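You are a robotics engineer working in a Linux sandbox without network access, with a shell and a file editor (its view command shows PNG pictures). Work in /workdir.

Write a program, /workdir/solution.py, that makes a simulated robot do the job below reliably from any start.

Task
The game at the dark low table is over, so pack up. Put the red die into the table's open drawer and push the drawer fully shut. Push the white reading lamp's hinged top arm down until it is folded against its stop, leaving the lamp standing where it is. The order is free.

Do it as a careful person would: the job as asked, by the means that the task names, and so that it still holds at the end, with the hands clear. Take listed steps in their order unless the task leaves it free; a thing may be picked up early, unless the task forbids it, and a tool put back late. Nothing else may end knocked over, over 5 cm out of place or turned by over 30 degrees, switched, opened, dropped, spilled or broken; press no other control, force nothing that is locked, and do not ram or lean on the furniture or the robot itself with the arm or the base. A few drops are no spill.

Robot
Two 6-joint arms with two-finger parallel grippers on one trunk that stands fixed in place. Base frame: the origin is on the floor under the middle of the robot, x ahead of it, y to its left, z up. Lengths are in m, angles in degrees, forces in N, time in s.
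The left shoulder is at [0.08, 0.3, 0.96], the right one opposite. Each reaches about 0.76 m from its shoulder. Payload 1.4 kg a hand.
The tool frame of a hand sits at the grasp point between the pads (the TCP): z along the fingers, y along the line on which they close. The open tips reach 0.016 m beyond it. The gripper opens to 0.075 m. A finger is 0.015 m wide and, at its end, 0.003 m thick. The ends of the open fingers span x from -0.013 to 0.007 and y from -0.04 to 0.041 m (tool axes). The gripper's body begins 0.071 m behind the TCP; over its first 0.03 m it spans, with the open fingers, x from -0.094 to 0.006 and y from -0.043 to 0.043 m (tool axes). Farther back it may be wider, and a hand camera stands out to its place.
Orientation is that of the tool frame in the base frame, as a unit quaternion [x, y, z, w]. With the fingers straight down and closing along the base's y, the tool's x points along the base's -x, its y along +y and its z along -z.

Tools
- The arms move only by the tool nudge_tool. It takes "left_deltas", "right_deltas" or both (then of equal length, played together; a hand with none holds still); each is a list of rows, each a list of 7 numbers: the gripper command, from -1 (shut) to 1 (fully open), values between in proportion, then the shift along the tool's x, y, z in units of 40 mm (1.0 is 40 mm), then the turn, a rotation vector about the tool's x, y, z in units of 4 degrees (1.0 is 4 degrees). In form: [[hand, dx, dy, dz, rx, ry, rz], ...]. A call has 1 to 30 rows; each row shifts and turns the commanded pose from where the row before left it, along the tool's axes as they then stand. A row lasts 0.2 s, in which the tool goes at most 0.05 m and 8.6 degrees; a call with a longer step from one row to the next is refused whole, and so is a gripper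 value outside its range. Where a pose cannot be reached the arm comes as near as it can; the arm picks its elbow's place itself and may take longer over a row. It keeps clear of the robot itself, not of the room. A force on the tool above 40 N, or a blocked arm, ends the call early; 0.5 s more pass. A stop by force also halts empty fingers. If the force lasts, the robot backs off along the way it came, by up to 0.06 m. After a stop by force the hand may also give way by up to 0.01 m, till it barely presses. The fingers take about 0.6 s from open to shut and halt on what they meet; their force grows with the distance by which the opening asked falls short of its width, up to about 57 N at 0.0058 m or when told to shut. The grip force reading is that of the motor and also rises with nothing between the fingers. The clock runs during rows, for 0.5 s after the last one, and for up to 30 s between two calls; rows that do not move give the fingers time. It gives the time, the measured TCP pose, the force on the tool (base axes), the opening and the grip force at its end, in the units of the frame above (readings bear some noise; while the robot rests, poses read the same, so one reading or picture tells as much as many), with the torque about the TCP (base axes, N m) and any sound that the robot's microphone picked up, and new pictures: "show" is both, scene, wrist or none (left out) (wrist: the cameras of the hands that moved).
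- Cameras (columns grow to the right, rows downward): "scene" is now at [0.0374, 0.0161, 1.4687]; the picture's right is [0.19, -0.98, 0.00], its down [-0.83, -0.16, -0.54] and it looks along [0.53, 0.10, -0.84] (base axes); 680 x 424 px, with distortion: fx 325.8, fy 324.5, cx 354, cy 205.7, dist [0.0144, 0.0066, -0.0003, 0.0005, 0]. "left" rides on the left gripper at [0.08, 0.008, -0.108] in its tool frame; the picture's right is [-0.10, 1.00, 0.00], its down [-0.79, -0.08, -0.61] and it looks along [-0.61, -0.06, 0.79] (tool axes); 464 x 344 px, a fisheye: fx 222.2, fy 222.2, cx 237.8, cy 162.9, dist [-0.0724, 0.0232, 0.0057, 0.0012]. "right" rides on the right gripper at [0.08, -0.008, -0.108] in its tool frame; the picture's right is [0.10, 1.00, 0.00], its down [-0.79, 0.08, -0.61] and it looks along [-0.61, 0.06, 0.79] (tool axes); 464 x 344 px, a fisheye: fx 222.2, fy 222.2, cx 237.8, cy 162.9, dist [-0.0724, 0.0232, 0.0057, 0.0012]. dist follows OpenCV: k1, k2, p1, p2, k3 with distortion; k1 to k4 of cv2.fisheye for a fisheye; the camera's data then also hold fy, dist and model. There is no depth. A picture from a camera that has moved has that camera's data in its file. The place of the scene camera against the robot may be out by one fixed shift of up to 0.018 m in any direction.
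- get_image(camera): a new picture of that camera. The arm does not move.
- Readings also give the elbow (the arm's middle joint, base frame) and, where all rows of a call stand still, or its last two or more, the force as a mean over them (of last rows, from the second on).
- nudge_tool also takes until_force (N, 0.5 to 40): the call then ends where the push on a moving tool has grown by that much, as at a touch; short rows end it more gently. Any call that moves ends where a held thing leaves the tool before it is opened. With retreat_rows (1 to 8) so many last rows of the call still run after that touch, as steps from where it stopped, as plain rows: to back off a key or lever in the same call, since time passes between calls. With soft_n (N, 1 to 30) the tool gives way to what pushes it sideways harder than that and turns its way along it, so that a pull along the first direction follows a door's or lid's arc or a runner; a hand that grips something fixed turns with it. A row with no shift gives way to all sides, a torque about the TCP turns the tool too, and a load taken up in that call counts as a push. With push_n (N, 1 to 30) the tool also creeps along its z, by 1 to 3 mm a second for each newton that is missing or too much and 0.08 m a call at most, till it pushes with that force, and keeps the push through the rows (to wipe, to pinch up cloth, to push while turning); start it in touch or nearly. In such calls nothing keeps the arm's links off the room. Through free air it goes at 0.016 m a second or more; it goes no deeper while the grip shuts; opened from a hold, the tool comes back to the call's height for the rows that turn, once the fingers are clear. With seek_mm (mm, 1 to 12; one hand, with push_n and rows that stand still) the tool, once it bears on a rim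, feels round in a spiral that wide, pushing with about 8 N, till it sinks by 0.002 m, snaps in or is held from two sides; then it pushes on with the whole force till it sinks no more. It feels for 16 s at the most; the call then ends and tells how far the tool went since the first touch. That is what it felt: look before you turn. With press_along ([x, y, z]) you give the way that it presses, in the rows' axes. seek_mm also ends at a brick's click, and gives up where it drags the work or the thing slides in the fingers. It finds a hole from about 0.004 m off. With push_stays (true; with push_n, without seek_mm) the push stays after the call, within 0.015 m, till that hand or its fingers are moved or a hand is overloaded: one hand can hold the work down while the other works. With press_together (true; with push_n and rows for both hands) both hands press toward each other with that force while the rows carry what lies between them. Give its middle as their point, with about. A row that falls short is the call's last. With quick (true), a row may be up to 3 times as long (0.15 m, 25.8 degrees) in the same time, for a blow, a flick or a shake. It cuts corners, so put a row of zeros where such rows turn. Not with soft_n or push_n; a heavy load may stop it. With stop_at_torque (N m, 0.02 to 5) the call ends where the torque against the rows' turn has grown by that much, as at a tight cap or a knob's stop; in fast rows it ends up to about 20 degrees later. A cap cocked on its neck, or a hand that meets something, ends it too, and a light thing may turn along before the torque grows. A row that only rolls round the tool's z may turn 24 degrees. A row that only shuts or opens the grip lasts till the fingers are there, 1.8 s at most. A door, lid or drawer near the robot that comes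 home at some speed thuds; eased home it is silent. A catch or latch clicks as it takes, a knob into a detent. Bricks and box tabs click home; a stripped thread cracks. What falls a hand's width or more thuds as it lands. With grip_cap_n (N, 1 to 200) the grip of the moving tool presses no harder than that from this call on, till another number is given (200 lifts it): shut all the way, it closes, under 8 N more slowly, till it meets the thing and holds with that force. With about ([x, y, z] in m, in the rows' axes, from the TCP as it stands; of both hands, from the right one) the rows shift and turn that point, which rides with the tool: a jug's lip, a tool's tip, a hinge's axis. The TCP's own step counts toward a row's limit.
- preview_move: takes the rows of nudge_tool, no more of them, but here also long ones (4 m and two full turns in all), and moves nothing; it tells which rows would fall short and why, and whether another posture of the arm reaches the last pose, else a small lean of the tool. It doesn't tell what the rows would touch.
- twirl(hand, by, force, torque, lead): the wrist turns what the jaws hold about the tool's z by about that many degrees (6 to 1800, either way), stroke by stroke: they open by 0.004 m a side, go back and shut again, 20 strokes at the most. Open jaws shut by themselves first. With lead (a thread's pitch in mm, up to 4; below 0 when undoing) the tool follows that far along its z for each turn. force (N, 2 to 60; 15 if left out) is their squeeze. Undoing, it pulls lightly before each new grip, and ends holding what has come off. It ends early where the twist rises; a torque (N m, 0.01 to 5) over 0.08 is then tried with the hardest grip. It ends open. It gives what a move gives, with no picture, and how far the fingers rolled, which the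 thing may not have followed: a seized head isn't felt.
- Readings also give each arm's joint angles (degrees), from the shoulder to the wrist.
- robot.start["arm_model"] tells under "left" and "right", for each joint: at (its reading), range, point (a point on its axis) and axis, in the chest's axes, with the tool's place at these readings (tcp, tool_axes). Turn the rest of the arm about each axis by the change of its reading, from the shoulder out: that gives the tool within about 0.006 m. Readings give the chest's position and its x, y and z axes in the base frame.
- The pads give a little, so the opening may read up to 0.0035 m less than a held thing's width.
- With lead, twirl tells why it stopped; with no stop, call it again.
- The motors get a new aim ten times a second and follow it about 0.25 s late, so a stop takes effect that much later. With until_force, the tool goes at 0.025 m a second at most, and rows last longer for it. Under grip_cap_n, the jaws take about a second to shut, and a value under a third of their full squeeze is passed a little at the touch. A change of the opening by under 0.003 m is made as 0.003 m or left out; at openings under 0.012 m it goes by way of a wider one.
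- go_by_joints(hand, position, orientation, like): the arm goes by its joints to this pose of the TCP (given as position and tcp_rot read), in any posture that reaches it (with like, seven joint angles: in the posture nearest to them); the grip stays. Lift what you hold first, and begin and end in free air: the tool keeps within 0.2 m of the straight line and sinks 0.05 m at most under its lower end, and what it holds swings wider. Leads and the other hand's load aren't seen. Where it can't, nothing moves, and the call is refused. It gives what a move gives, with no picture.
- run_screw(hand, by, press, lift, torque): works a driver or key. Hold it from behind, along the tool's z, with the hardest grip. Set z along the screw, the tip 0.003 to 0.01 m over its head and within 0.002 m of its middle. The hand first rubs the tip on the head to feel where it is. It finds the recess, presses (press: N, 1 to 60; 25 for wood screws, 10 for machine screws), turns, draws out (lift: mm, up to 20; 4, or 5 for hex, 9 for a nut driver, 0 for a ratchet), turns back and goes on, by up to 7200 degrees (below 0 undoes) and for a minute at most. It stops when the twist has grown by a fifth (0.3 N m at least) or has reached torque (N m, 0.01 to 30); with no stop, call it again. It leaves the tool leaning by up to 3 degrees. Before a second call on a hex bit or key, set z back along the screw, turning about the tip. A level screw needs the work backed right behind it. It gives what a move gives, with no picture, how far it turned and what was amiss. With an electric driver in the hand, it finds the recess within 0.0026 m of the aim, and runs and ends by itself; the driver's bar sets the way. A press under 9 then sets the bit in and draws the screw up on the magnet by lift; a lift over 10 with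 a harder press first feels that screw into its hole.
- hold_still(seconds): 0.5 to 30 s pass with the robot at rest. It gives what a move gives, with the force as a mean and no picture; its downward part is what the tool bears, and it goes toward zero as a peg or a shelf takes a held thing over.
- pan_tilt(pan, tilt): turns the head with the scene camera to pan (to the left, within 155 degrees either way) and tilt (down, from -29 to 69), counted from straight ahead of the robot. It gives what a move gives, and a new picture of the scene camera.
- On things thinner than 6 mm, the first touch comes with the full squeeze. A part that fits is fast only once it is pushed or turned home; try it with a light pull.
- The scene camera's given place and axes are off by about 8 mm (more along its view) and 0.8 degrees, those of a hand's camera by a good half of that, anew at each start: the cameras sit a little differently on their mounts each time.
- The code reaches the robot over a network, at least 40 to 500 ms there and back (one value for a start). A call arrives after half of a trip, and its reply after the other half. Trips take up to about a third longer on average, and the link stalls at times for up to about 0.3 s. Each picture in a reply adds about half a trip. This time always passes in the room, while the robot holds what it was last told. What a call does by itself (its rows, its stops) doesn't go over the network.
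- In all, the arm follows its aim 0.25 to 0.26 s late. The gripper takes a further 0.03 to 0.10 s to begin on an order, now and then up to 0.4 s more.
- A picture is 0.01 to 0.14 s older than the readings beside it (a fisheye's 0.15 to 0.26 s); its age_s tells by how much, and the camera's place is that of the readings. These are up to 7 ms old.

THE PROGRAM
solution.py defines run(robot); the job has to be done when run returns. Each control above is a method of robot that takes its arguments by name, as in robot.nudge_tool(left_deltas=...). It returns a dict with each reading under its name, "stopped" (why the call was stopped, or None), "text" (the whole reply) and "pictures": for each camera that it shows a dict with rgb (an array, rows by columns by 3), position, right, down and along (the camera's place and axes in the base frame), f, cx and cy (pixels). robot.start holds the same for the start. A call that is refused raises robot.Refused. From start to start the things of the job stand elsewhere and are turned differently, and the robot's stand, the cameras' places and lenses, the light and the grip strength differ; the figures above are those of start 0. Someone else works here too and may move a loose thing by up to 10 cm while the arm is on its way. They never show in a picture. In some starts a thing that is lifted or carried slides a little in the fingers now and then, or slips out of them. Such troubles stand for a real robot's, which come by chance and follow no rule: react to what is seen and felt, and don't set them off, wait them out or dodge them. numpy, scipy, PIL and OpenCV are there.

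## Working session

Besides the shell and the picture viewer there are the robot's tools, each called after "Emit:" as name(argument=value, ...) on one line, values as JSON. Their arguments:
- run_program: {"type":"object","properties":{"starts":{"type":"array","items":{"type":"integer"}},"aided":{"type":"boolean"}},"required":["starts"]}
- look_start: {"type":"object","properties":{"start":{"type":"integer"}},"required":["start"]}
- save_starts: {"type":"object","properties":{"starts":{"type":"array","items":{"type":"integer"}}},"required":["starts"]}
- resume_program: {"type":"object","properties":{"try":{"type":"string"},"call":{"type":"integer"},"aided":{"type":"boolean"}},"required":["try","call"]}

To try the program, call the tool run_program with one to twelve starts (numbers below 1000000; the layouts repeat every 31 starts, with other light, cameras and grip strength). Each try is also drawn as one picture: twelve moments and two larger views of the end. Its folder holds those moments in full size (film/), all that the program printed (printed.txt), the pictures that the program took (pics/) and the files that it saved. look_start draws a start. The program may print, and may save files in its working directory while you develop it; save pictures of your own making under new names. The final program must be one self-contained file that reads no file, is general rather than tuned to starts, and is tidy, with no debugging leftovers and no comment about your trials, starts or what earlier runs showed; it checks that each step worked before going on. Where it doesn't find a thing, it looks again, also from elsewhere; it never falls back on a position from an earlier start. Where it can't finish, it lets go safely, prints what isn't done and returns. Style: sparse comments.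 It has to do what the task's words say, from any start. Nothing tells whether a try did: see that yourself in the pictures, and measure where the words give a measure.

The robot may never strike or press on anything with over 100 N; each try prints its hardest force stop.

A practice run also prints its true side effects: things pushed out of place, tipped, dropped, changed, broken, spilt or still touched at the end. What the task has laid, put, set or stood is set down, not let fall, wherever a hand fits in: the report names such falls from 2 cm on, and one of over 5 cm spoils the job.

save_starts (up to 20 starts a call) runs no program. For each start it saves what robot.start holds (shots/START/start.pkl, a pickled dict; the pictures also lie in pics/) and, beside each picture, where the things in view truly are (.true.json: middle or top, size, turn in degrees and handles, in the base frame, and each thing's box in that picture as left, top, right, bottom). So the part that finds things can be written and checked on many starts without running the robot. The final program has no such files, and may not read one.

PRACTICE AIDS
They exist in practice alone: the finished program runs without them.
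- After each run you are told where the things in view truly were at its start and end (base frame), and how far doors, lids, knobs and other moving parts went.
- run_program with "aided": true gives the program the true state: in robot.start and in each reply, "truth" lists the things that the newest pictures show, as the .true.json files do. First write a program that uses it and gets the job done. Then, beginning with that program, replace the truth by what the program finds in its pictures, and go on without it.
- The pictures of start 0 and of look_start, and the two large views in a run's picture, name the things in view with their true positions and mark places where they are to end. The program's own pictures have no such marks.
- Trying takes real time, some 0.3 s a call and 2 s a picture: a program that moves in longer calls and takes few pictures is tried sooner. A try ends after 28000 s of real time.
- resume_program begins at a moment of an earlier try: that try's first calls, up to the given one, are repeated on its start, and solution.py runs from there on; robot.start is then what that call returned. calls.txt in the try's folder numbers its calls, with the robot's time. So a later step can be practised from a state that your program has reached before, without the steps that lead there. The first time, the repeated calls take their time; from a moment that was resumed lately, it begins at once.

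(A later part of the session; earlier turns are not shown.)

```bash
cd /workdir/dev; cat p1.py
```

```text
"""Pack up the low table: fold the lamp, put the die into the drawer, shut the drawer."""
from collections import defaultdict
from contextlib import suppress

import cv2
import numpy as np
from numpy import radians
from scipy.sparse.csgraph import dijkstra
from scipy.spatial import ConvexHull
from scipy.spatial.transform import Rotation

UP = np.array([0.0, 0.0, 1.0])


class Trouble(Exception):
    pass


class Blocked(Trouble):
    pass


def turn_z(angle):
    return Rotation.from_euler("z", angle).as_matrix()


def grid(*ranges):
    return np.stack(np.meshgrid(*ranges, indexing="ij"), -1).reshape(-1, len(ranges))


def cheapest(options):
    options = [option for option in options if np.isfinite(option[0])]
    if not options:
        raise Trouble("no arm reaches it")
    return min(options, key=lambda option: option[0])[1:]


class Box:
    def __init__(self, low, high, origin=np.zeros(3), axes=np.eye(3)):
        self.half = (np.array(high) - low) / 2
        self.centre = origin + axes @ (low + self.half)
        self.axes = axes

    def distance(self, points):
        d = abs((points - self.centre) @ self.axes) - self.half
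        return np.linalg.norm(np.maximum(d, 0), axis=-1) + np.minimum(d.max(-1), 0)


# ---- The robot. A posture is (swing, upper arm's elevation, elbow, wrist pitch, wrist yaw, roll).

SIDE = {"left": 1, "right": -1}
UPPER, FORE, WRIST = 0.264, 0.2523, 0.0738
WRIST_TO_TCP = np.array([0.0433, 0.0, 0.1667])
LOWEST = radians([-140, -22, 6, -69, -80, -112])
HIGHEST = radians([140, 170, 155, 96, 80, 112])
STIFFNESS = np.array([80.0, 80.0, 80.0, 10.0, 10.0, 10.0])
MOST_LAG = 0.089
OPENING = 0.075
TIP = np.array([0.0, 0.0, 0.014])
CAMERA = np.array([0.08, 0.0, -0.108])
TRUNK = [Box([-.2, -.41, 0], [.16, .41, .895]), Box([-.2, -.12, 0], [.1, .12, 1.55])]


def tool_axes(heading, tilt, roll=0.0):
    """Fingers leaning by tilt from straight down toward heading."""
    angles = np.stack(np.broadcast_arrays(heading, np.pi - tilt, roll), -1)
    return Rotation.from_euler("ZYZ", angles).as_matrix()


def forward(hand, q):
    """TCP, tool axes and the points (shoulder, elbow, wrist, hand's root) of postures q."""
    swing, up, bend, pitch, yaw, roll = np.atleast_2d(q).T[..., None]
    out = np.hstack([np.cos(swing), np.sin(swing), 0 * swing])
    left = np.cross(UP, out)

    def ray(angle):
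        return out * np.cos(angle) + UP * np.sin(angle)

    shoulder = [0.06, 0.3 * SIDE[hand], 0.96] + 0.02 * out
    elbow = shoulder + UPPER * ray(up)
    wrist = elbow + FORE * ray(up - bend)
    ahead = ray(up - bend - pitch)
    root = wrist + WRIST * ahead
    z = ahead * np.cos(yaw) + left * np.sin(yaw)
    under = np.cross(left, ahead)
    x = under * np.cos(roll) + np.cross(z, under) * np.sin(roll)
    axes = np.stack([x, np.cross(z, x), z], -1)
    return root + axes @ WRIST_TO_TCP, axes, (shoulder, elbow, wrist, root)


def inverse(hand, tcp, axes):
    """Postures for tool poses; the elbow is at its limit where they are out of reach."""
    root = np.atleast_2d(tcp - axes @ WRIST_TO_TCP - [0.06, 0.3 * SIDE[hand], 0.96])
    axes = np.broadcast_to(axes, (len(root), 3, 3))
    swing = np.arctan2(root[:, 1], root[:, 0])
    out = np.c_[np.cos(swing), np.sin(swing), 0 * swing]
    left = np.cross(UP, out)
    z = axes[:, :, 2]
    slope = np.arctan2((z * out).sum(1), -z[:, 2]) - np.pi / 2
    a = np.hypot(root[:, 0], root[:, 1]) - 0.02 - WRIST * np.cos(slope)
    b = root[:, 2] - WRIST * np.sin(slope)
    cosine = (a * a + b * b - UPPER ** 2 - FORE ** 2) / (2 * UPPER * FORE)
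    bend = np.arccos(np.clip(cosine, -1, np.cos(LOWEST[2])))
    up = np.arctan2(b, a) + np.arctan2(FORE * np.sin(bend), UPPER + FORE * np.cos(bend))
    under = out * np.sin(slope)[:, None] - UP * np.cos(slope)[:, None]
    roll = np.arctan2(-(axes[:, :, 1] * under).sum(1), (axes[:, :, 0] * under).sum(1))
    return np.c_[swing, up, bend, up - bend - slope, np.arcsin(np.clip((z * left).sum(1), -1, 1)), roll]


def joint_room(q):
    return np.minimum(q - LOWEST, HIGHEST - q).min(-1)


def give(hand, q, force):
    """How far the soft joints yield in postures q when the fingers push with force."""
    q = np.atleast_2d(q)
    moved = forward(hand, (q[:, None] + 1e-5 * np.eye(6)).reshape(-1, 6))[0].reshape(-1, 6, 3)
    return (moved - forward(hand, q)[0][:, None]) / 1e-5 @ force / STIFFNESS


def loaded(hand, tcp, axes, force):
    """The pose to command so that the soft arm rests at this pose while its fingers push with force."""
    q = inverse(hand, tcp, axes)
    tcps, axes, _ = forward(hand, np.clip(q + give(hand, q, force), LOWEST, HIGHEST))
    return tcps[0], axes[0]


def hand_balls(gap):
    """Balls (x, y, z, radius in the tool frame) that fill the hand, the fingers' ends first."""
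    finger = [(0, .002, .012, .004), (-.004, .003, -.002, .008), (-.003, .007, -.02, .01), (-.018, .004, -.022, .01),
              (-.006, .016, -.04, .012), (-.032, .012, -.042, .014), (-.006, .027, -.058, .013),
              (-.045, .025, -.058, .016), (-.08, .028, -.066, .013)]
    balls = [(x, s * (y + gap / 2), z, r) for x, y, z, r in finger for s in (1, -1)]
    balls += [(x, y, -.086, .018) for x in (-.008, -.044, -.08) for y in (-.03, 0, .03)]
    balls += [(-.043, 0, -.12, .032), (-.082, 0, -.118, .02), (.087, 0, -.119, .022), (.05, 0, -.125, .01),
              (.015, 0, -.13, .012)]
    return np.array(balls)


def clearance(hand, q, gap, boxes, first=0):
    """Least distance of each posture from the boxes, leaving out the balls before first."""
    tcp, axes, (shoulder, elbow, wrist, root) = forward(hand, q)
    balls = hand_balls(gap)[first:]
    links = [root, wrist] + [wrist + s * (elbow - wrist) for s in (.2, .4, .6, .8, 1)] + [(elbow + shoulder) / 2]
    centres = np.concatenate([tcp[:, None] + balls[:, :3] @ axes.transpose(0, 2, 1), np.stack(links, 1)], 1)
    radii = np.r_[balls[:, 3], .05, .05, .04, .04, .04, .045, .055, .04]
    return np.min([(b.distance(centres) - radii).min(1) for b in boxes], 0)


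def workable(hand, q, gap, room=0.12):
    return (joint_room(q) > room) & (clearance(hand, q, gap, TRUNK) > 0.008)


def between(a, b, step):
    return np.linspace(a, b, int(abs(b - a).max() / step) + 2)


def route(hand, start, goal, gap, boxes, margin):
    """Postures from start to goal that keep margin from the boxes (less near the ends if these are closer)."""
    ends = np.minimum(clearance(hand, [start, goal], gap, boxes) - 0.003, margin)
    trunk = min(clearance(hand, [start, goal], gap, TRUNK).min() - 0.003, 0.01)
    tips = forward(hand, [start, goal])[0]

    def free(q):
        near = np.linalg.norm(forward(hand, q)[0][:, None] - tips, axis=-1)
        need = np.minimum((ends + 0.15 * near).min(1), margin)
        return (clearance(hand, q, gap, boxes) > need) & (clearance(hand, q, gap, TRUNK) > trunk)

    rng = np.random.default_rng(0)
    for count in (0, 150, 500):
        nodes = start + rng.uniform(-.1, 1.1, (count, 1)) * (goal - start)
        nodes = nodes + rng.normal([0, .25, 0, 0, 0, 0], [.3, .35, .35, .35, .2, .15], (count, 6))
        nodes = np.clip(nodes, LOWEST + .1, HIGHEST - .1)
        nodes = np.vstack([start, goal, nodes[free(nodes)] if count else nodes])
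        cost = np.linalg.norm((nodes[:, None] - nodes) * [1, 1, .7, .5, .4, .3], axis=-1) + 0.1
        passed = set()
        for _ in range(600):
            total, before = dijkstra(cost, indices=0, return_predecessors=True)
            if np.isinf(total[1]):
                break
            way = [1]
            while way[0] != 0:
                way.insert(0, before[way[0]])
            for a, b in zip(way, way[1:]):
                if (a, b) not in passed and not free(between(nodes[a], nodes[b], .03)).all():
                    cost[a, b] = cost[b, a] = 0
                    break
                passed.add((a, b))
            else:
                return np.vstack([between(nodes[a], nodes[b], .08)[1:] for a, b in zip(way, way[1:])])
    raise Trouble("no free way for the arm")


class Arm:
    def __init__(self, robot, name):
        self.robot, self.name, self.gap = robot, name, OPENING
        self.high = 0.006  # By how much the fingers' height reads too high.
        self.read(robot.start)
        self.aim = self.tcp, self.axes

    def read(self, reply):
        self.tcp = np.array(reply[self.name + "_position"])
        self.axes = Rotation.from_quat(reply[self.name + "_tcp_rot"]).as_matrix()
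        self.width = reply[self.name + "_finger_gap"]
        self.force = np.array(reply[self.name + "_force"])
        self.joints = list(reply[self.name + "_joint angles"])

    def posture(self):
        return inverse(self.name, *self.aim)[0]

    def follow(self, tcps, axes, step=0.035, **options):
        rows, (place, frame) = [], self.aim
        for tcp, next_frame in zip(tcps, axes):
            turn = Rotation.from_matrix(frame.T @ next_frame).as_rotvec()
            n = int(max(np.linalg.norm(tcp - place) / step, np.linalg.norm(turn) / min(4 * step, 0.14))) + 1
            for _ in range(n):
                shift = frame.T @ (tcp - place) / n
                rows.append(np.r_[2 * self.gap / OPENING - 1, shift / 0.04, np.degrees(turn / n) / 4].tolist())
                frame = frame @ Rotation.from_rotvec(turn / n).as_matrix()
            place = tcp
        for i in range(0, len(rows), 30):
            reply = self.robot.nudge_tool(**{self.name + "_deltas": rows[i:i + 30]}, **options)
            self.read(reply)
            if reply["stopped"] or "out of reach" in reply["text"]:
                self.aim = self.tcp, self.axes
                why = reply["stopped"] or "out of the arm's reach"
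                raise Blocked(why) if "blocked" in why else Trouble(why)
        self.aim = place, Rotation.from_matrix(frame).as_matrix()

    def reach(self, postures, step):
        """Go through the postures with no joint fast, not even an elbow that is nearly straight."""
        way = np.vstack([self.posture(), np.clip(postures, LOWEST, HIGHEST)])
        q = np.vstack([between(a, b, 4 * step)[1:] for a, b in zip(way, way[1:])])
        self.follow(*forward(self.name, q)[:2], step)

    def move(self, tcp, axes=None, step=0.02):
        self.reach(inverse(self.name, tcp, self.aim[1] if axes is None else axes), step)

    def correct(self, tcp, axes, step=0.01):
        """Turn each joint's command on by what the joint lacks of this place and of half the turn."""
        turn = Rotation.from_matrix(axes @ self.axes.T).as_rotvec()
        wanted = inverse(self.name, tcp, Rotation.from_rotvec(0.5 * turn).as_matrix() @ self.axes)
        self.reach(self.posture() + wanted - inverse(self.name, self.tcp, self.axes), step)

    def settle(self, tcp, axes, within=0.002):
        miss = np.zeros(3)
        for _ in range(5):
            miss, last = tcp - self.tcp, miss
            if np.linalg.norm(miss) < within:
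                break
            self.correct(self.tcp + miss * (0.6 if miss @ last < 0 else 1), axes)

    def sink(self, tcp, axes, spare=0.02):
        """Lower the tool until it rests on something within spare of tcp, then ease the push."""
        short, slack = 0.0, 0.035
        while short < slack and not (short and self.force[2] > 22):
            before = self.tcp[2]
            if before < tcp[2] - spare:
                raise Trouble("nothing to rest on")
            step = np.clip(before - tcp[2] - 0.012 - 2 * short, 0.006, 0.02)
            self.correct(np.r_[(self.tcp if short else tcp)[:2], before - step], axes)
            short += step - (before - self.tcp[2])
            if before - self.tcp[2] > 0.5 * step:
                short, slack = 0.0, np.clip(1.6 * (self.tcp[2] - tcp[2]), 0.01, 0.035)
        self.move(self.aim[0] + (short - 0.002) * UP)
        if self.tcp[2] > tcp[2] + spare:
            raise Trouble("something is in the way")

    def grip(self, gap, force=200):
        self.gap = gap
        for _ in range(2):
            self.follow([self.aim[0]], [self.aim[1]], grip_cap_n=force)

    def travel(self, goal, boxes, margin=0.045):
        goal = np.clip(goal, LOWEST, HIGHEST)
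        self.reach(route(self.name, self.posture(), goal, self.gap, boxes, margin), 0.035)

    def rest_posture(self):
        swing = radians(55) * SIDE[self.name]
        place = np.array([.06, .3 * SIDE[self.name], .98]) + turn_z(swing)[:, 0] * .24
        return inverse(self.name, place, tool_axes(swing, 0))[0]

    def stow(self):
        """Draw the hand in toward the shoulder, then swing it out of the view."""
        swing = self.posture()[0]
        self.move(np.array([.06, .3 * SIDE[self.name], .93]) + turn_z(swing)[:, 0] * .2, tool_axes(swing, 0), .03)
        self.reach(self.rest_posture(), 0.035)
        self.restate()

    def restate(self):
        """Give the commanded pose outright, so that the rows that follow start from a known one."""
        tcp, axes = self.aim
        self.read(self.robot.go_by_joints(hand=self.name, position=tcp.tolist(), like=self.joints,
                                          orientation=Rotation.from_matrix(axes).as_quat().tolist()))

    def picture(self):
        self.read(self.robot.hold_still(seconds=0.5))
        return self.robot.get_image(camera=self.name)["pictures"][self.name]


# ---- The things. The table's frame has its origin under the middle of the top's front edge and x into the table.

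TOP, DRAWER_FLOOR, DRAWER_FACE, DIE = 0.755, 0.673, 0.02, 0.016
PIVOT, FOLDED = 1.047, radians(86)


class Table:
    def __init__(self, x, y, yaw, out):
        self.origin, self.yaw, self.out = np.array([x, y, 0.0]), yaw, out

    @property
    def axes(self):
        return turn_z(self.yaw)

    def world(self, points):
        return self.origin + points @ self.axes.T

    def local(self, points):
        return (points - self.origin) @ self.axes

    def boxes(self):
        """The table, and the bed with its cushions and rails around it."""
        spans = [([-.003, -.235, .73], [.76, .235, TOP]), ([.025, -.22, .5], [.74, .22, .73]),
                 ([-.25, -2, 0], [1, 2, .54]), ([-.2, .25, 0], [1, 2, .67]), ([-.2, -2, 0], [1, -.25, .67]),
                 ([-.22, -2, 0], [1, -.42, .8])]
        return [Box(low, high, self.origin, self.axes) for low, high in spans]

    def drawer_boxes(self):
        spans = [([0, -.185, .66], [.013, .185, .72]), ([0, -.145, .66], [.28, -.13, .715]),
                 ([0, .13, .66], [.28, .145, .715]), ([-.03, .15, .68], [0, .17, .705]),
                 ([-.03, -.17, .68], [0, -.15, .705])]
        face = self.world(np.array([DRAWER_FACE - self.out, 0, 0]))
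        return [Box(low, high, face, self.axes) for low, high in spans]


class Lamp:
    """Stands in the table's frame; its own x runs from the level head's end to the hinge."""

    def __init__(self, table, scene, height=PIVOT):
        self.table, self.place = table, np.array([scene["lamp_x"], scene["lamp_y"], height])
        self.turn, self.angle = scene["lamp_turn"], scene["angle"]

    @property
    def pivot(self):
        return self.table.world(self.place)

    @property
    def yaw(self):
        return self.table.yaw + self.turn

    def on_head(self, radius, angle):
        return self.pivot - radius * turn_z(self.yaw) @ [np.cos(angle), 0, np.sin(angle)]

    def angle_of(self, point):
        x, _, z = (self.pivot - point) @ turn_z(self.yaw)
        return np.arctan2(z, x)

    def boxes(self):
        axes = turn_z(self.yaw)
        head = axes @ Rotation.from_euler("y", -self.angle).as_matrix()
        return [Box([-.2, -.019, -.007], [.01, .019, .007], self.pivot, head),
                Box([.005, -.015, -.29], [.025, .015, .01], self.pivot, axes),
                Box([-.092, -.06, -.292], [.038, .06, -.27], self.pivot, axes)]
```

```bash
cd /workdir/dev; cat p3.py p4.py; cat hooks.py; cat mk.sh
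```

```text
# ---- Plans

HOLD_AT, HALFWAY, NEARLY, BEYOND = 0.176, radians(60), radians(8), radians(4)
STIFF = 1.4  # N m
CARRY, BRINK = 0.018, 0.025
RELAYED, STRAINED = 5, 10  # What a change of hands and a posture near the limits cost.
FEET = np.r_[np.arange(0.04, -0.06, -0.01), np.arange(-0.06, -0.3, -0.02)]
ON_DIE = np.array([-0.002, 0.0, 0.008])
# Views for a hand's camera in the table's frame: near, highest and lowest point, and slant.
ON_DRAWER = [(-.03, 0, .835), (.2, 0, TOP), (-.1, 0, .66)], 0.0
INTO_DRAWER = [(-.1, 0, .78), (.12, 0, .68), (-.08, 0, .7)], radians(68)
OVER_TOP = [[(.1, y, .9), (.4, y, TOP), (.05, y, TOP)] for y in (0.1, -0.15)]


def plan_fold(arms, lamp, end):
    """The arm, its heading, where the head lies in its fingers, and their tilt at each angle of the head."""
    angles = np.r_[np.linspace(lamp.angle, end, 11), end + BEYOND + radians(2)]
    tilts = radians(np.arange(25.0, 89.0))
    angle, tilt = grid(angles, tilts).T
    points = np.array([lamp.on_head(HOLD_AT, a) for a in angles]).repeat(len(tilts), 0)
    stretching = 4 if lamp.angle > end - NEARLY else 1.2
    options = []
    for arm in arms:
        for aside, shallow in grid(radians([0, -4, 4, -8, 8, -12, 12, -17, 17, -22, 22]), [0, 0.004]):
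            axes = tool_axes(lamp.yaw + aside, tilt)
            hold = np.array([0, 0, 0.008 + shallow])
            tcps = points - axes @ hold
            q = inverse(arm.name, tcps, axes)
            lack = np.linalg.norm(forward(arm.name, q)[0] - tcps, axis=1)
            good = (tilt > angle - radians(22)) & (lack < 0.04) & workable(arm.name, q, 0.035, -1e-6)
            good &= joint_room(inverse(arm.name, tcps - 0.05 * axes[:, :, 2], axes)) > 0.03
            cost = tilt + stretching * np.maximum(radians(24) - q[:, 2], 0) + 0.5 * abs(q[:, 4]) + 150 * lack
            cost += 5 * np.maximum(0.12 - joint_room(q), 0)
            cost = np.where(good, cost, np.inf).reshape(len(angles), -1)
            total = 2.5 * abs(aside) + 30 * shallow + cost[-2].min() + 0.4 * cost.min(1).mean()
            options.append((total, arm, lamp.yaw + aside, hold, angles, tilts[cost.argmin(1)]))
    return cheapest(options)


def fold_loads(lamp, angle, torque):
    """Forces at the grip with this torque about the hinge, from those that aim into the base to flatter ones."""
    grip = HOLD_AT * np.array([np.cos(angle), -np.sin(angle)])
    lines = np.c_[FEET, 0 * FEET + TOP - PIVOT] - grip
    ahead, up = lines.T * torque / (grip[1] * lines[:, 0] - grip[0] * lines[:, 1])
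    return (np.c_[-ahead, 0 * up, up] @ turn_z(lamp.yaw).T)[(-20 < up) & (up < 0)]


def plan_view(arm, heading, near, highest, lowest, boxes, slant=0.0):
    """A posture close to near whose picture spans from highest to lowest, seen at a slant from straight down."""
    aside, back, high, tilt = grid(radians(np.arange(-45, 46, 15)), np.arange(-.05, .25, .03),
                                   np.arange(0, .2, .025), radians(np.arange(0, 65, 5))).T
    axes = tool_axes(heading + aside, tilt)
    tcp = near - back[:, None] * turn_z(heading + aside)[:, :, 0] + high[:, None] * UP
    q = inverse(arm.name, tcp, axes)
    good = workable(arm.name, q, OPENING, 0.08) & (clearance(arm.name, q, OPENING, boxes) > 0.045)
    sights = np.array([highest, lowest])[:, None] - tcp - axes @ CAMERA
    upper, lower = np.arctan2((sights * turn_z(heading + aside)[:, :, 0]).sum(-1), -sights[..., 2])
    cost = 0.6 * abs(upper - slant) + 0.5 * abs(aside) + np.linalg.norm(tcp - near, axis=1)
    cost += 3 * np.maximum(tilt - lower, 0) + 3 * np.maximum(upper - tilt - radians(45), 0)
    cost[~good] = np.inf
    return cost.min(), arm, q[cost.argmin()]


def plan_lamp_view(arm, lamp, boxes):
    base = lamp.on_head(0.09, 0) + (TOP - PIVOT) * UP
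    return plan_view(arm, lamp.yaw, lamp.on_head(HOLD_AT, lamp.angle), lamp.on_head(0.1, lamp.angle), base, boxes)


def plan_pick(arm, die, table, lamp, turn=None):
    """How the hand stands over the die: square to its faces if their turn is known, and flat only for lack of reach."""
    toward = np.arctan2(die[1] - 0.3 * SIDE[arm.name], die[0] - 0.06)
    aside, tilt = grid(radians(np.arange(-90, 91, 10)), radians(np.r_[0:48:4, 48:73:2])).T
    axes = tool_axes(toward + aside, tilt)
    cost = abs(tilt - radians(8)) + 0.1 * abs(aside)
    if turn is not None:
        cost += 0.25 * np.sin(2 * (toward + aside - turn)) ** 2
    for rise in (0.0, 0.03, 0.07):
        q = inverse(arm.name, die + rise * UP - axes @ ON_DIE, axes)
        beside = clearance(arm.name, q, 0.05, lamp.boxes())
        under = clearance(arm.name, q, 0.05, table.boxes() + table.drawer_boxes(), 6)
        cost += 15 * np.maximum(0.03 - beside, 0) + 15 * np.maximum(0.012 - under, 0)
        cost += STRAINED * ((joint_room(q) < 0.15) | (tilt > radians(49)))
        cost[~workable(arm.name, q, 0.05, 0.07) | (np.minimum(beside, under) < 0.003)] = np.inf
    return cost.min(), axes[cost.argmin()]


def plan_place(arm, table, side, boxes):
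    """Where in the drawer the die goes, and how the hand stands for it."""
    x, y, aside, tilt, roll = grid(np.arange(-.06, -.02, .006), side * np.array([.015, .04, .07]),
                                   radians(np.arange(-60, 61, 15)), radians(np.arange(25, 61, 5)),
                                   radians(np.arange(-45, 46, 15))).T
    axes = tool_axes(table.yaw + aside, tilt, roll)
    spots = table.world(np.c_[x, y, 0 * x + DRAWER_FLOOR + DIE / 2])
    cost = 0.1 * abs(aside) + 0.3 * abs(roll) + 3 * abs(abs(y) - 0.055)
    room = np.full(len(x), 0.016)
    brink = table.world(np.c_[0 * x + BRINK, y, 0 * x + TOP + DIE / 2 + CARRY])
    for stage in [spots + rise * UP for rise in (0.0, 0.04, 0.08, 0.11)] + [brink]:
        q = inverse(arm.name, stage - axes @ ON_DIE, axes)
        good = (joint_room(q) > 0.12) & (room > 0)
        good[good] = workable(arm.name, q[good], 0.03)
        room[good] = np.minimum(room[good], clearance(arm.name, q[good], 0.03, boxes))
        room[~good] = 0
    cost = np.where(room > 0, cost + 60 * (0.016 - room), np.inf)
    return cost.min(), spots[cost.argmin()], axes[cost.argmin()]


def push_pose(table, x, y, aside, roll, first, last):
    """The hand with its fingers' end at x before the drawer; it levels out to get under the table's edge."""
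    tilt = first + (last - first) * np.clip((x + 0.09) / (DRAWER_FACE + 0.09), 0, 1)
    axes = tool_axes(table.yaw + aside, tilt, roll)
    return table.world(np.stack(np.broadcast_arrays(x, y, 0.683), -1)) - axes @ TIP, axes


def plan_push(arms, table, boxes):
    """The arm and the way to hold it that is stiffest against the drawer and clear of the table."""
    choices = grid([-.1, -.05, 0, .05, .1], radians(np.arange(-45, 46, 15)), radians([-100, -80, 80, 100]),
                   radians([20, 30, 40, 50, 60, 75]), radians([55, 62, 68, 75, 82]))
    options = []
    for arm in arms:
        ways, room, lag = choices, np.full(len(choices), 0.012), np.zeros(len(choices))
        for x in np.linspace(DRAWER_FACE + 0.004, DRAWER_FACE - table.out - 0.035, 6):
            tcp, axes = push_pose(table, x, *ways.T)
            q = inverse(arm.name, tcp, axes)
            good = joint_room(q) > 0.15
            good[good] = workable(arm.name, q[good], 0)
            ways, q = ways[good], q[good]
            room = np.minimum(room[good], clearance(arm.name, q, 0, boxes, 6))
            pushed = q + give(arm.name, q, 12 * table.axes[:, 0])
            lag = np.maximum(lag[good], np.linalg.norm(forward(arm.name, pushed)[0] - tcp[good], axis=1))
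            lag[~workable(arm.name, pushed, 0, 0)] += 0.05
        y, aside, _, first, last = ways.T
        cost = 0.004 * abs(aside) + 0.003 * abs(last - first) + 0.01 * abs(y) + 0.3 * lag - room
        options += [(c, arm, way) for c, way in zip(np.where(room > 0, cost, np.inf), ways)]
    return cheapest(options)


def plan_relay(arm, arms, table, lamp):
    """A place on the top that both hands reach."""
    spots = table.world(grid([0.04, 0.08], [0.03, 0.08, 0.13], [TOP + DIE / 2]))
    spot = cheapest([(sum(plan_pick(a, s, table, lamp)[0] for a in arms), s) for s in spots])[0]
    return spot, plan_pick(arm, spot, table, lamp)[1]


def plan_carry(arm, goal, axes, table, lamp):
    """Level steps to goal, straight or by way of the table's front."""
    turn = Rotation.from_matrix(axes @ arm.axes.T).as_rotvec()
    _, y, z = table.local(arm.tcp)
    options = []
    for detour, via in enumerate([(arm.tcp + goal) / 2, table.world(np.array([table.local(goal)[0], y, z]))]):
        tcps = np.vstack([between(arm.tcp, via, 0.05)[1:], between(via, goal, 0.05)[1:]])
        for hurry in (1, 0.5, 2):
            share = np.linspace(0, 1, len(tcps) + 1)[1:, None] ** hurry
            frames = Rotation.from_rotvec(share * turn).as_matrix() @ arm.axes
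            q = inverse(arm.name, tcps, frames)
            under = clearance(arm.name, q, DIE, table.boxes() + table.drawer_boxes(), 6)
            room = min(clearance(arm.name, q, DIE, lamp.boxes()).min(), 2 * under.min(), 0.03)
            if workable(arm.name, q, DIE, 0.03).all() and room > 0:
                options.append((0.003 * detour + 0.001 * (hurry != 1) - room, tcps, frames))
    return cheapest(options)


# ---- The job

class Job(Eyes):
    def __init__(self, robot):
        super().__init__(robot)
        self.arms = [Arm(robot, name) for name in SIDE]
        self.busy = self.sighted = None
        self.hinge, self.pushed_from = 0.5, -np.inf
        self.laboured = self.over_drawer = self.home = False

    def prepare(self):
        for arm in self.arms:
            arm.stow()
            self.see_mount(arm)
        self.survey()

    def room(self):
        return self.table.boxes() + self.table.drawer_boxes() + self.lamp.boxes()

    def go(self, arm, goal, gap):
        if self.busy is not arm:
            self.withdraw()
        self.busy, arm.gap = arm, gap
        arm.travel(goal, self.room())

    def look(self, arms, points, slant=0.0):
        points = self.table.world(np.array(points))
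        arm, posture = cheapest(plan_view(a, self.table.yaw, *points, self.room(), slant) for a in arms)
        self.go(arm, posture, OPENING)
        return self.sight_table(arm)

    def withdraw(self):
        for _ in range(3):
            with suppress(Trouble):
                if self.busy:
                    self.back_off(self.busy)
        if self.busy:
            raise Trouble("the arm does not get clear")

    def back_off(self, arm):
        """Let go, draw the fingers back and put the arm to rest."""
        if arm.gap == 0 and arm.width > 0.008:
            arm.move(arm.tcp, arm.axes, 0.01)
            arm.grip(min(arm.width + 0.025, OPENING))
        ways = [arm.tcp + 0.05 * d / np.linalg.norm(d) for d in (-arm.axes[:, 2], UP - arm.axes[:, 2], UP)]
        q = inverse(arm.name, np.array(ways), arm.axes)
        room = np.minimum(clearance(arm.name, q, arm.gap, self.room()), 0.04) - [0, 0.005, 0.01]
        room[~workable(arm.name, q, arm.gap, 0.02)] = -1
        if room.max() > 0:
            arm.move(arm.aim[0] + ways[room.argmax()] - arm.tcp)
        arm.travel(arm.rest_posture(), self.room())
        self.busy = None
        arm.restate()

    def lamp_folded(self):
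        """The head is seen on its stop, or close to it after a firm push that brought it no farther."""
        folded = self.see_lamp() > FOLDED - radians(1.5)
        folded |= FOLDED - radians(3) < self.lamp.angle < self.pushed_from + radians(1.2)
        # A stiff hinge or a stretched arm can leave less of a gap than shows, so these get a finishing push.
        folded &= not self.laboured or self.pushed_from > FOLDED - NEARLY
        if folded:
            self.pushed_from = np.inf
        return folded

    def fold_lamp(self):
        """Hold the head by its sides and push it down: halfway, or from there on to its stop."""
        lamp, start = self.lamp, self.lamp.angle
        end = HALFWAY if start < HALFWAY - radians(15) else FOLDED
        lamp.angle = min(lamp.angle, end - radians(1))
        arm = plan_fold(self.arms, lamp, end)[0]
        if self.sighted is not arm:
            self.go(*cheapest([plan_lamp_view(arm, lamp, self.room())]), OPENING)
            self.sight_lamp(arm, 0.06)
            lamp.angle = min(lamp.angle, end - radians(1))
        _, heading, hold, angles, tilts = plan_fold([arm], lamp, end)

        def pose(angle):
            axes = tool_axes(heading, np.interp(angle, angles, tilts))
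            return lamp.on_head(HOLD_AT, angle) - axes @ hold, axes

        self.sighted = None
        tcp, axes = pose(lamp.angle)
        self.go(arm, inverse(arm.name, tcp - 0.05 * axes[:, 2], axes)[0], OPENING)
        arm.settle(tcp - 0.05 * axes[:, 2], axes, 0.005)
        if start < HALFWAY + radians(12):  # A steeper head shows poorly from here.
            self.sight_lamp(arm, 0.025)
        self.take_head(arm, pose, 18 if end < FOLDED else 30)
        self.sighted, self.pushed_from = arm, start
        self.turn_head(arm, pose, hold, end + BEYOND * (end == FOLDED))
        arm.move(arm.tcp, arm.axes, 0.012)
        arm.grip(OPENING)

    def take_head(self, arm, pose, force):
        """Where the fingers shut short of the head, it lies farther along its arc."""
        for _ in range(3):
            arm.settle(*pose(self.lamp.angle))
            arm.grip(0, force)
            if 0.028 < arm.width < 0.044:
                return
            arm.grip(OPENING)
            self.lamp.angle += radians(2)
        raise Trouble("the fingers missed the lamp's head")

    def turn_head(self, arm, pose, hold, end):
        """Lead the head along its arc. The force aims at the base, so that the lamp stays standing."""
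        lamp = self.lamp
        lead = lamp.angle_of(arm.tcp + arm.axes @ hold) - lamp.angle
        first = goal = lamp.angle
        torque = sliding = 0.7 * self.hinge
        most_lag, bearing = MOST_LAG, False
        for _ in range(60):
            now = lamp.angle_of(arm.tcp + arm.axes @ hold) - lead
            lamp.angle = min(now, FOLDED)
            torque = np.clip(torque + 3 * (goal - now), 0.2, 3.0)
            if now > goal - radians(1) > first:
                sliding = self.hinge = torque
            stretched = now > FOLDED + radians(2) and inverse(arm.name, arm.tcp, arm.axes)[0, 2] < radians(8)
            self.laboured = stretched or self.hinge > STIFF
            if now > end or stretched or torque >= 3.0 or (now > FOLDED - radians(5) and torque > sliding + 0.9):
                break
            goal = now + bearing * np.clip(end + radians(1) - now, radians(2), radians(4))
            loads = fold_loads(lamp, min(goal + lead, FOLDED), torque)
            aims = [loaded(arm.name, *pose(goal + lead), load) for load in loads]
            lags = np.array([np.linalg.norm(aim[0] - arm.tcp) for aim in aims])
            if not aims or lags.min() > most_lag + 0.006:
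                break
            try:
                arm.move(*aims[np.maximum(lags, most_lag).argmin()], 0.01)
                bearing = True
            except Blocked:
                most_lag, bearing = most_lag - 0.007, False

    def die_inside(self):
        self.see_die()
        for points, slant in [INTO_DRAWER, ON_DRAWER] + [(points, 0.0) for points in OVER_TOP]:
            if self.die is None:
                with suppress(Trouble):
                    view, scene = self.look(self.arms, points, slant)
                    self.die = find_die(view, FAR_RED, scene, die_spots(self.table.out))
        self.withdraw()
        if self.die is not None:
            return self.die[2] < TOP
        if not self.over_drawer:
            raise Trouble("the die is not to be seen")
        print("The die left the fingers in the drawer, but it is out of sight there.")
        return True

    def put_die(self):
        """Take the die to the drawer, or to where the other hand can take it on."""
        table, lamp, self.sighted = self.table, self.lamp, None
        die, side = table.world(self.die), self.free_side()
        placing = {arm: min(plan_place(arm, table, side, self.room())[0], RELAYED) for arm in self.arms}
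        arm = cheapest((plan_pick(a, die, table, lamp)[0] + placing[a], a) for a in self.arms)[0]
        if placing[arm] < RELAYED:
            self.look([arm], *ON_DRAWER)
            spot, axes = cheapest([plan_place(arm, table, side, self.room())])
        else:
            spot, axes = plan_relay(arm, self.arms, table, lamp)
        self.pick(arm)
        taken = arm.tcp + arm.axes @ ON_DIE, arm.axes
        arm.high = taken[0][2] - TOP - DIE / 2
        try:
            self.carry(arm, spot + arm.high * UP, axes)
        except Trouble:
            if self.holds(arm):
                self.carry(arm, *taken)
            raise

    def pick(self, arm):
        self.over_drawer = False
        die, turn = self.table.world(self.die), None
        for _ in range(2):
            planned, axes = die, cheapest([plan_pick(arm, die, self.table, self.lamp, turn)])[0]
            above = die + 0.07 * UP - axes @ ON_DIE
            self.go(arm, inverse(arm.name, above, axes)[0], 0.05)
            arm.settle(above, axes, 0.004)
            die, turn = self.sight_die(arm, 0.036)
        if np.linalg.norm(die - planned) > 0.015:
            raise Trouble("the die is not where it was")
        arm.settle(die + 0.03 * UP - axes @ ON_DIE, axes, 0.004)
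        spot = self.sight_die(arm, 0.009)[0] - axes @ ON_DIE
        for rise in (0.02, 0.014, 0.014):
            arm.settle(spot + rise * UP, axes)
            arm.sink(spot, axes)
            miss = (self.sight_die(arm, 0.009)[0] - arm.tcp - arm.axes @ ON_DIE) * [1, 1, 0]
            if np.linalg.norm(miss) < 0.005:
                break
            spot = spot + miss
        arm.grip(0)

    def holds(self, arm):
        return arm.gap == 0 and 0.011 < arm.width < 0.025

    def carry(self, arm, spot, axes):
        """Take the die low over the top to spot and set it down there."""
        def check():
            if not self.holds(arm):
                raise Trouble("the die is not in the fingers")

        check()
        level = TOP + DIE / 2 + arm.high + CARRY
        arm.settle(np.r_[arm.tcp[:2], level - (arm.axes @ ON_DIE)[2]], arm.axes, 0.004)
        x, y, _ = self.table.local(spot)
        edge = self.table.world(np.array([max(x, BRINK), y, level])) - axes @ ON_DIE
        for tcp, frame in zip(*plan_carry(arm, edge, axes, self.table, self.lamp)):
            check()
            arm.correct(tcp, frame, 0.015)
        check()
        self.over_drawer = x < 0
        arm.settle(np.r_[(spot - axes @ ON_DIE)[:2], edge[2]], axes, 0.004)
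        check()
        arm.sink(spot - axes @ ON_DIE, axes)
        arm.grip(0.035)
        arm.correct(arm.tcp + 0.04 * UP, axes)

    def drawer_shut(self):
        self.see_drawer()
        return self.home and self.table.out < 0.04

    def shut_drawer(self):
        """Push on the drawer's front with the shut fingers until more force takes it no farther."""
        table, self.home = self.table, False
        arm, way = plan_push(self.arms, table, table.boxes() + self.lamp.boxes())
        ahead = table.axes[:, 0]

        def pose(x):
            tcp, axes = push_pose(table, x, *way)
            return tcp + np.clip(arm.high, 0, 0.015) * UP, axes

        goal = DRAWER_FACE - table.out - 0.035
        tcp, axes = pose(goal)
        self.go(arm, inverse(arm.name, tcp, axes)[0], 0)
        arm.settle(tcp, axes, 0.003)
        bias, force, sliding, still = arm.aim[0] - tcp, 0.0, 0.0, 0
        bias -= ahead * (bias @ ahead)
        for _ in range(60):
            now = table.local(arm.tcp + arm.axes @ TIP)[0]
            table.out = np.clip(DRAWER_FACE - now, 0, table.out)
            bias = np.clip(bias + 0.5 * (pose(now)[0] - arm.tcp), -0.025, 0.025)
            force = np.clip(force + 180 * (goal - now), 0, 45)
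            still = still + 1 if goal - now > 0.007 else 0
            sliding = sliding if still else force
            self.home = now > DRAWER_FACE - 0.04 and still > 1
            firm = force > sliding + 9 or force > sliding + 4 and np.linalg.norm(arm.force) > 24
            if self.home and firm or now > DRAWER_FACE + 0.035 or arm.force @ ahead < -30:
                break
            goal = now + 0.01
            aim = loaded(arm.name, *pose(goal), force * ahead)
            if np.linalg.norm(aim[0] + bias - arm.tcp) > MOST_LAG:
                break
            arm.move(aim[0] + bias, aim[1], 0.008)
        arm.move(*pose(now - 0.03), 0.012)

    def keep_at(self, step, done, attempts):
        """Repeat a step until, with the arms out of the way, its work is seen to be done."""
        for left in range(attempts, -1, -1):
            try:
                self.withdraw()
                if done():
                    return True
                if left:
                    step()
            except (Trouble, self.robot.Refused) as trouble:
                print("Interrupted:", trouble)
        return False


def run(robot):
    job = Job(robot)
    try:
        job.prepare()
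    except (Trouble, robot.Refused) as trouble:
        print("Nothing is done:", trouble)
        return
    job.keep_at(job.fold_lamp, job.lamp_folded, 6)
    inside = job.keep_at(job.put_die, job.die_inside, 7)
    shut = inside and job.keep_at(job.shut_drawer, job.drawer_shut, 3)
    folded = job.keep_at(job.fold_lamp, job.lamp_folded, 1)
    undone = [task for task, done in (("fold the lamp", folded), ("put the die into the drawer", inside),
                                      ("shut the drawer", shut)) if not done]
    print("Not done: " + "; ".join(undone) if undone else "Done.")


# ==== dev hooks
import pickle,sys,traceback
_S=dict(n=0,T={},tag='x',arm=None,lines=[])
def _truth():
    T=_S['T']
    if 'low table drawer' not in T or 'reading lamp head' not in T: return None
    dr=T['low table drawer'];X=-np.array(dr['axis']);X/=np.linalg.norm(X);o=np.mean(dr['handles'],0)+X*dr['now'];t=Table(o[0],o[1],np.arctan2(X[1],X[0]),dr['now'])
    h=T['reading lamp head'];p=t.local(np.array(h['pivot']));ax=h['axis']
    return t,Lamp(t,dict(lamp_x=p[0],lamp_y=p[1],lamp_turn=np.arctan2(-ax[0],ax[1])-t.yaw,angle=-radians(h['now'])))
class _R:
    def __init__(s,r): s._r=r;s._up(r.start)
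    def _up(s,r): _S['T'].update({x['name']:x for x in (r.get('truth') or [])})
    def __getattr__(s,n): return getattr(s._r,n)
    def get_image(s,camera):
        r=s._r.get_image(camera=camera);s._up(r);_S['n']+=1;j=_S['job'];a=[x for x in j.arms if x.name==camera]
        f=sys._getframe(1);tags=[]
        while f: tags.append(f.f_code.co_name);f=f.f_back
        tag=[t for t in tags if t[:3] in('see','sig','che','sur','fre')][0]
        est=j.table and dict(table=(*j.table.origin[:2],j.table.yaw,j.table.out),lamp=(j.lamp.place.copy(),j.lamp.turn,j.lamp.angle),die=j.die,seen=j.seen,mount=a and j.mounts.get(a[0]))
        pickle.dump(dict(tag=tag,pics=r['pictures'],truth=dict(_S['T']),est=est,arm=a and (a[0].name,a[0].tcp,a[0].axes,a[0].width) or None),open('k%03d_%s.pkl'%(_S['n'],tag.replace('_','')),'wb'))
        return r
def _mm(v): return (np.array(v)*1000).round().astype(int).tolist()
def _wrap(name,after):
    f=getattr(Job,name)
    def g(s,*a,**k):
        r=f(s,*a,**k);after(s,*a);return r
    setattr(Job,name,g)
def _lamp(tag):
    def p(s,*a):
        T=_truth();l=s.lamp;t='%s ang %.1f turn %.1f at %s'%(tag,np.degrees(l.angle),np.degrees(l.turn),_mm(l.place-PIVOT*UP))
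        if T: t+=' | true %.1f %.1f %s griperr %s'%(np.degrees(T[1].angle),np.degrees(T[1].turn),_mm(T[1].place[:2]),_mm((l.on_head(.176,l.angle)-T[1].on_head(.176,T[1].angle))@T[0].axes))
        print(t)
    return p
def _table(s,*a):
    T=_truth();print('table',_mm(s.table.origin[:2]),'out',_mm(s.table.out),T and ('err',_mm((s.table.origin-T[0].origin)@T[0].axes),'yaw %.1f'%np.degrees(s.table.yaw-T[0].yaw),_mm(T[0].out)) or '','home',s.home)
def _die(s,*a):
    T=_truth();d=_S['T'].get('dice')
    print('die',s.die is not None and _mm(s.die),T and d and s.die is not None and ('err',_mm((s.table.world(s.die)-d['centre'])@T[0].axes)) or '',a and ('tcp',_mm((a[0].tcp+a[0].axes@ON_DIE-s.table.world(s.die))@s.table.axes)) or '')
_pc=plan_carry
def plan_carry(arm,goal,axes,table,lamp):
    try: return _pc(arm,goal,axes,table,lamp)
    except Trouble:
        pickle.dump((arm.name,arm.tcp,arm.axes,goal,axes),open('carry.pkl','wb'));raise
_se=Arm.settle;_S['set']=[]
def _settle(s,tcp,axes,within=.002):
    e=[];miss=np.zeros(3)
    for _ in range(5):
        e.append(int(1000*np.linalg.norm(tcp-s.tcp)));miss,last=tcp-s.tcp,miss
        if np.linalg.norm(tcp-s.tcp)<within: break
        s.correct(s.tcp+miss*(.6 if miss@last<0 else 1),axes)
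    else: e.append(int(1000*np.linalg.norm(tcp-s.tcp)))
    _S['set'].append(e)
Arm.settle=_settle
_c=Arm.correct
def _correct(s,tcp,axes,step=.01):
    q0=s.posture();m0=inverse(s.name,s.tcp,s.axes)[0];e0=tcp-s.tcp;r0=Rotation.from_matrix(axes@s.axes.T).as_rotvec()
    _c(s,tcp,axes,step);d=lambda v:np.degrees(v).round(1).tolist()
    open('trace.txt','a').write('%s %s n%d err %s rot %s q %s lag %s cmd %s got %s -> %s F %s\n'%(s.name,sys._getframe(1).f_code.co_name,_S['n'],_mm(e0),d(r0),d(m0),d(q0-m0),d(s.posture()-q0),d(inverse(s.name,s.tcp,s.axes)[0]-m0),_mm(tcp-s.tcp),s.force.round().tolist()))
Arm.correct=_correct
_m=Arm.move
def _move(s,*a,**k):
    f=sys._getframe(1)
    if f.f_code.co_name=='shut_drawer':
        L=f.f_locals;T=_truth()
        open('push.txt','a').write('now %.0f force %.1f sliding %.1f still %d lag %s bias %s read %s true %s\n'%(1000*L['now'],L['force'],L['sliding'],L['still'],_mm((s.aim[0]-s.tcp)@L['table'].axes),_mm(L['bias']@L['table'].axes),(s.force@L['table'].axes).round(1).tolist(),T and _mm(T[0].out)))
    if f.f_code.co_name=='turn_head':
        L=f.f_locals;l=L['lamp'];A=turn_z(l.yaw);t0=s.tcp;q0=inverse(s.name,s.tcp,s.axes)[0];end='BLOCK'
        try: _m(s,*a,**k);end=''
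        finally:
            T=None
            if 0: cv2.imwrite('w%02d.png'%np.degrees(L['now']),s.robot._r.get_image(camera=s.name)['pictures'][s.name]['rgb'][::-1,::-1,::-1])
            if ONLY and _S['T'] and L['now']>1.47: s.robot._up(s.robot._r.get_image(camera='scene'));T=_truth()
            i=np.maximum(L['lags'],L['most_lag']).argmin();q=inverse(s.name,a[0],a[1])[0];d=lambda v:np.degrees(v).round().astype(int).tolist()
            open('fold.txt','a').write('now %.1f tq %.2f load %s asked %d %s after %d J %s w %d r %d F %s %s %s\n'%(np.degrees(L['now']),L['torque'],(L['loads'][i]@A).round()[[0,2]].tolist(),1000*L['lags'][i],_mm((a[0]-t0)@A),1000*np.linalg.norm(a[0]-s.tcp),np.round(s.joints).astype(int)[[1,3,4]].tolist(),1000*s.width,1000*np.linalg.norm(s.tcp+s.axes@L['hold']-l.pivot),(s.force@A).round().tolist(),T and 'true %.1f %.1f %s'%(np.degrees(T[1].angle),np.degrees(T[1].turn),_mm(T[0].local(np.array(_S['T']['reading lamp head']['pivot']))-[.184,-.1,PIVOT])),end))
        return
    _m(s,*a,**k)
Arm.move=_move
_bo=Job.back_off
def _back(s,arm):
    try: _bo(s,arm)
    except Trouble as t: print('Interrupted:','back_off',t);raise
Job.back_off=_back
_f=Arm.follow
def _follow(s,tcps,axes,*a,**k):
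    t0,a0,aim0=s.tcp,s.axes,s.aim
    try: _f(s,tcps,axes,*a,**k)
    except Trouble:
        print(' stop: lag before',_mm(np.linalg.norm(aim0[0]-t0)),'asked',_mm(np.linalg.norm(tcps[-1]-t0)),'step',_mm(np.linalg.norm(tcps[-1]-aim0[0])),'dq',np.degrees(inverse(s.name,tcps[-1],axes[-1])-inverse(s.name,t0,a0))[0].round().tolist(),'rot %.0f'%np.degrees(Rotation.from_matrix(a0.T@axes[-1]).magnitude()),'F',s.force);raise
Arm.follow=_follow
_wrap('see_lamp',_lamp('see'));_wrap('sight_lamp',_lamp('sight'));_wrap('turn_head',lambda s,arm,pose,hold,end:print(' pushed to %.1f hinge %.2f lag %.0f'%(np.degrees(s.lamp.angle_of(arm.tcp+arm.axes@hold)),s.hinge,1000*np.linalg.norm(arm.aim[0]-arm.tcp))))
for _n in('survey','sight_table','see_drawer'): _wrap(_n,_table)
_wrap('see_die',_die);_wrap('sight_die',_die);_wrap('pick',lambda s,arm:print(' grip',arm.name,_mm(arm.width)))
_init=Job.__init__
def _i(s,r): _init(s,r);_S['job']=s
Job.__init__=_i
_print=print
def print(*a):
    if a and a[0]=='Interrupted:': a=a+([(f.name,f.lineno) for f in traceback.extract_tb(sys.exc_info()[2]) if f.name!='g'][1:5],)
    t=' '.join(map(str,a));_S['lines'].append(t);open('log.txt','a').write(t+'\n')
    if t[:4] in('Inte','Done','Not ','Noth','The '): _print(t.replace('; the commanded pose is now the measured one',''))
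_run=run
ONLY=1
def run(robot):
    if ONLY:
        j=Job(_R(robot));j.prepare();j.keep_at(j.fold_lamp,j.lamp_folded,5);return
    _run(_R(robot));open('log.txt','w').write('\n'.join(_S['lines']+[str(_S['set'])]))
#!/bin/bash
cd /workdir/dev; cat p1.py p2a.py p2b.py p3.py p4.py $1 > ../solution.py; python3 -c "import ast;ast.parse(open('/workdir/solution.py').read())"; wc ../solution.py
```

```bash
cd /workdir; ls runs/056_start38; cat runs/056_start38/log.txt | cut -c1-260 | head -150; cat runs/056_start38/printed.txt | cut -c1-300
```

```text
calls.txt
film
film.png
fold.txt
k001_seemount.pkl
k002_seemount.pkl
k003_survey.pkl
k004_seelamp.pkl
k005_sightlamp.pkl
k006_sightlamp.pkl
k007_seelamp.pkl
k008_sightlamp.pkl
log.txt
pics
printed.txt
solution.py
trace.txt
table [510, 79] out 121 ('err', [-3, -3, 0], 'yaw 0.2', 120) home False
see ang -0.0 turn -0.0 at [184, -102, 0] | true 0.0 0.0 [184, -100] griperr [-3, -4, 0]
sight ang -0.2 turn -0.1 at [184, -102, 7] | true 0.0 0.0 [184, -100] griperr [0, 5, 7]
sight ang -0.8 turn -0.0 at [184, -102, 10] | true 0.0 0.0 [184, -100] griperr [1, 5, 12]
 pushed to 63.9 hinge 1.63 lag 87
see ang 62.3 turn 0.7 at [183, -101, 10] | true 60.7 -0.4 [183, -100] griperr [5, 4, 7]
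sight ang 63.5 turn -0.3 at [183, -101, 13] | true 60.7 -0.4 [183, -100] griperr [5, 6, 9]
 pushed to 90.4 hinge 1.37 lag 106
 stop: lag before 106 asked 0 step 106 dq [0.0, 0.0, 0.0, 0.0, -0.0, 0.0] rot 0 F [-13.   -8.    7.8]
Interrupted: stopped in row 2 (right hand): the force on the tool passed its limit at 40 N (the readings are from after the stop); the commanded pose is now the measured one [('fold_lamp', 1034), ('_move', 1303), ('move', 237), ('reach', 234)]
 stop: lag before 36 asked 36 step 0 dq [-0.0, 1.0, -2.0, -1.0, -0.0, 0.0] rot 4 F [-4.9 -2.5  1.2]
Interrupted: back_off stopped in row 1 (right hand): the arm was blocked; the commanded pose is now the measured one [('back_off', 988), ('grip', 272), ('_follow', 1313), ('follow', 227)]
 stop: lag before 0 asked 50 step 50 dq [-1.0, 20.0, 33.0, -13.0, 1.0, -0.0] rot 0 F [-3.4 -2.6  1.5]
Interrupted: back_off stopped in row 3 (right hand): the arm was blocked; the commanded pose is now the measured one [('back_off', 994), ('_move', 1303), ('move', 237), ('reach', 234)]
 stop: lag before 0 asked 50 step 50 dq [-1.0, 19.0, 31.0, -12.0, 1.0, -0.0] rot 0 F [-7.5 -4.6 -1.3]
Interrupted: back_off out of the arm's reach [('back_off', 994), ('_move', 1303), ('move', 237), ('reach', 234)]
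Interrupted: the arm does not get clear [('withdraw', 982)]
 stop: lag before 0 asked 50 step 50 dq [-1.0, 19.0, 32.0, -12.0, 1.0, -0.0] rot 0 F [-4.3 -1.8 -0.2]
Interrupted: back_off out of the arm's reach [('back_off', 994), ('_move', 1303), ('move', 237), ('reach', 234)]
 stop: lag before 0 asked 50 step 50 dq [-1.0, 19.0, 32.0, -12.0, 1.0, -0.0] rot 0 F [-6.7 -3.4 -0.4]
Interrupted: back_off out of the arm's reach [('back_off', 994), ('_move', 1303), ('move', 237), ('reach', 234)]
 stop: lag before 0 asked 50 step 50 dq [-1.0, 19.0, 31.0, -12.0, 1.0, -0.0] rot 0 F [ 1.3  1.  -1.6]
Interrupted: back_off out of the arm's reach [('back_off', 994), ('_move', 1303), ('move', 237), ('reach', 234)]
Interrupted: the arm does not get clear [('withdraw', 982)]
 stop: lag before 0 asked 50 step 50 dq [-1.0, 20.0, 32.0, -12.0, 1.0, -0.0] rot 0 F [-5.6 -2.8 -1.9]
Interrupted: back_off out of the arm's reach [('back_off', 994), ('_move', 1303), ('move', 237), ('reach', 234)]
 stop: lag before 0 asked 50 step 50 dq [-1.0, 19.0, 31.0, -12.0, 1.0, -0.0] rot 0 F [-9.8 -4.8 -1.8]
Interrupted: back_off out of the arm's reach [('back_off', 994), ('_move', 1303), ('move', 237), ('reach', 234)]
 stop: lag before 0 asked 50 step 50 dq [-1.0, 20.0, 32.0, -12.0, 1.0, -0.0] rot 0 F [-9.2 -3.9 -1.2]
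Interrupted: back_off out of the arm's reach [('back_off', 994), ('_move', 1303), ('move', 237), ('reach', 234)]
Interrupted: the arm does not get clear [('withdraw', 982)]
 stop: lag before 0 asked 50 step 50 dq [-1.0, 20.0, 40.0, -20.0, 1.0, -0.0] rot 0 F [-6.6 -3.5 -1.8]
Interrupted: back_off out of the arm's reach [('back_off', 994), ('_move', 1303), ('move', 237), ('reach', 234)]
 stop: lag before 0 asked 50 step 50 dq [-1.0, 19.0, 39.0, -20.0, 1.0, -0.0] rot 0 F [ 4.8  3.2 -0.7]
Interrupted: back_off out of the arm's reach [('back_off', 994), ('_move', 1303), ('move', 237), ('reach', 234)]
 stop: lag before 0 asked 50 step 50 dq [-1.0, 20.0, 39.0, -20.0, 1.0, -0.0] rot 0 F [ 5.   2.6 -0.3]
Interrupted: back_off out of the arm's reach [('back_off', 994), ('_move', 1303), ('move', 237), ('reach', 234)]
Interrupted: the arm does not get clear [('withdraw', 982)]
Interrupted: stopped in row 2 (right hand): the force on the tool passed its limit at 40 N (the readings are from after the stop) [('fold_lamp', 1034), ('_move', 1303), ('move', 237), ('reach', 234)]
Interrupted: back_off stopped in row 1 (right hand): the arm was blocked [('back_off', 988), ('grip', 272), ('_follow', 1313), ('follow', 227)]
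Interrupted: back_off stopped in row 3 (right hand): the arm was blocked [('back_off', 994), ('_move', 1303), ('move', 237), ('reach', 234)]
Interrupted: back_off out of the arm's reach [('back_off', 994), ('_move', 1303), ('move', 237), ('reach', 234)]
Interrupted: the arm does not get clear [('withdraw', 982)]
Interrupted: back_off out of the arm's reach [('back_off', 994), ('_move', 1303), ('move', 237), ('reach', 234)]
Interrupted: back_off out of the arm's reach [('back_off', 994), ('_move', 1303), ('move', 237), ('reach', 234)]
Interrupted: back_off out of the arm's reach [('back_off', 994), ('_move', 1303), ('move', 237), ('reach', 234)]
Interrupted: the arm does not get clear [('withdraw', 982)]
Interrupted: back_off out of the arm's reach [('back_off', 994), ('_move', 1303), ('move', 237), ('reach', 234)]
Interrupted: back_off out of the arm's reach [('back_off', 994), ('_move', 1303), ('move', 237), ('reach', 234)]
Interrupted: back_off out of the arm's reach [('back_off', 994), ('_move', 1303), ('move', 237), ('reach', 234)]
Interrupted: the arm does not get clear [('withdraw', 982)]
Interrupted: back_off out of the arm's reach [('back_off', 994), ('_move', 1303), ('move', 237), ('reach', 234)]
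Interrupted: back_off out of the arm's reach [('back_off', 994), ('_move', 1303), ('move', 237), ('reach', 234)]
Interrupted: back_off out of the arm's reach [('back_off', 994), ('_move', 1303), ('move', 237), ('reach', 234)]
Interrupted: the arm does not get clear [('withdraw', 982)]
```

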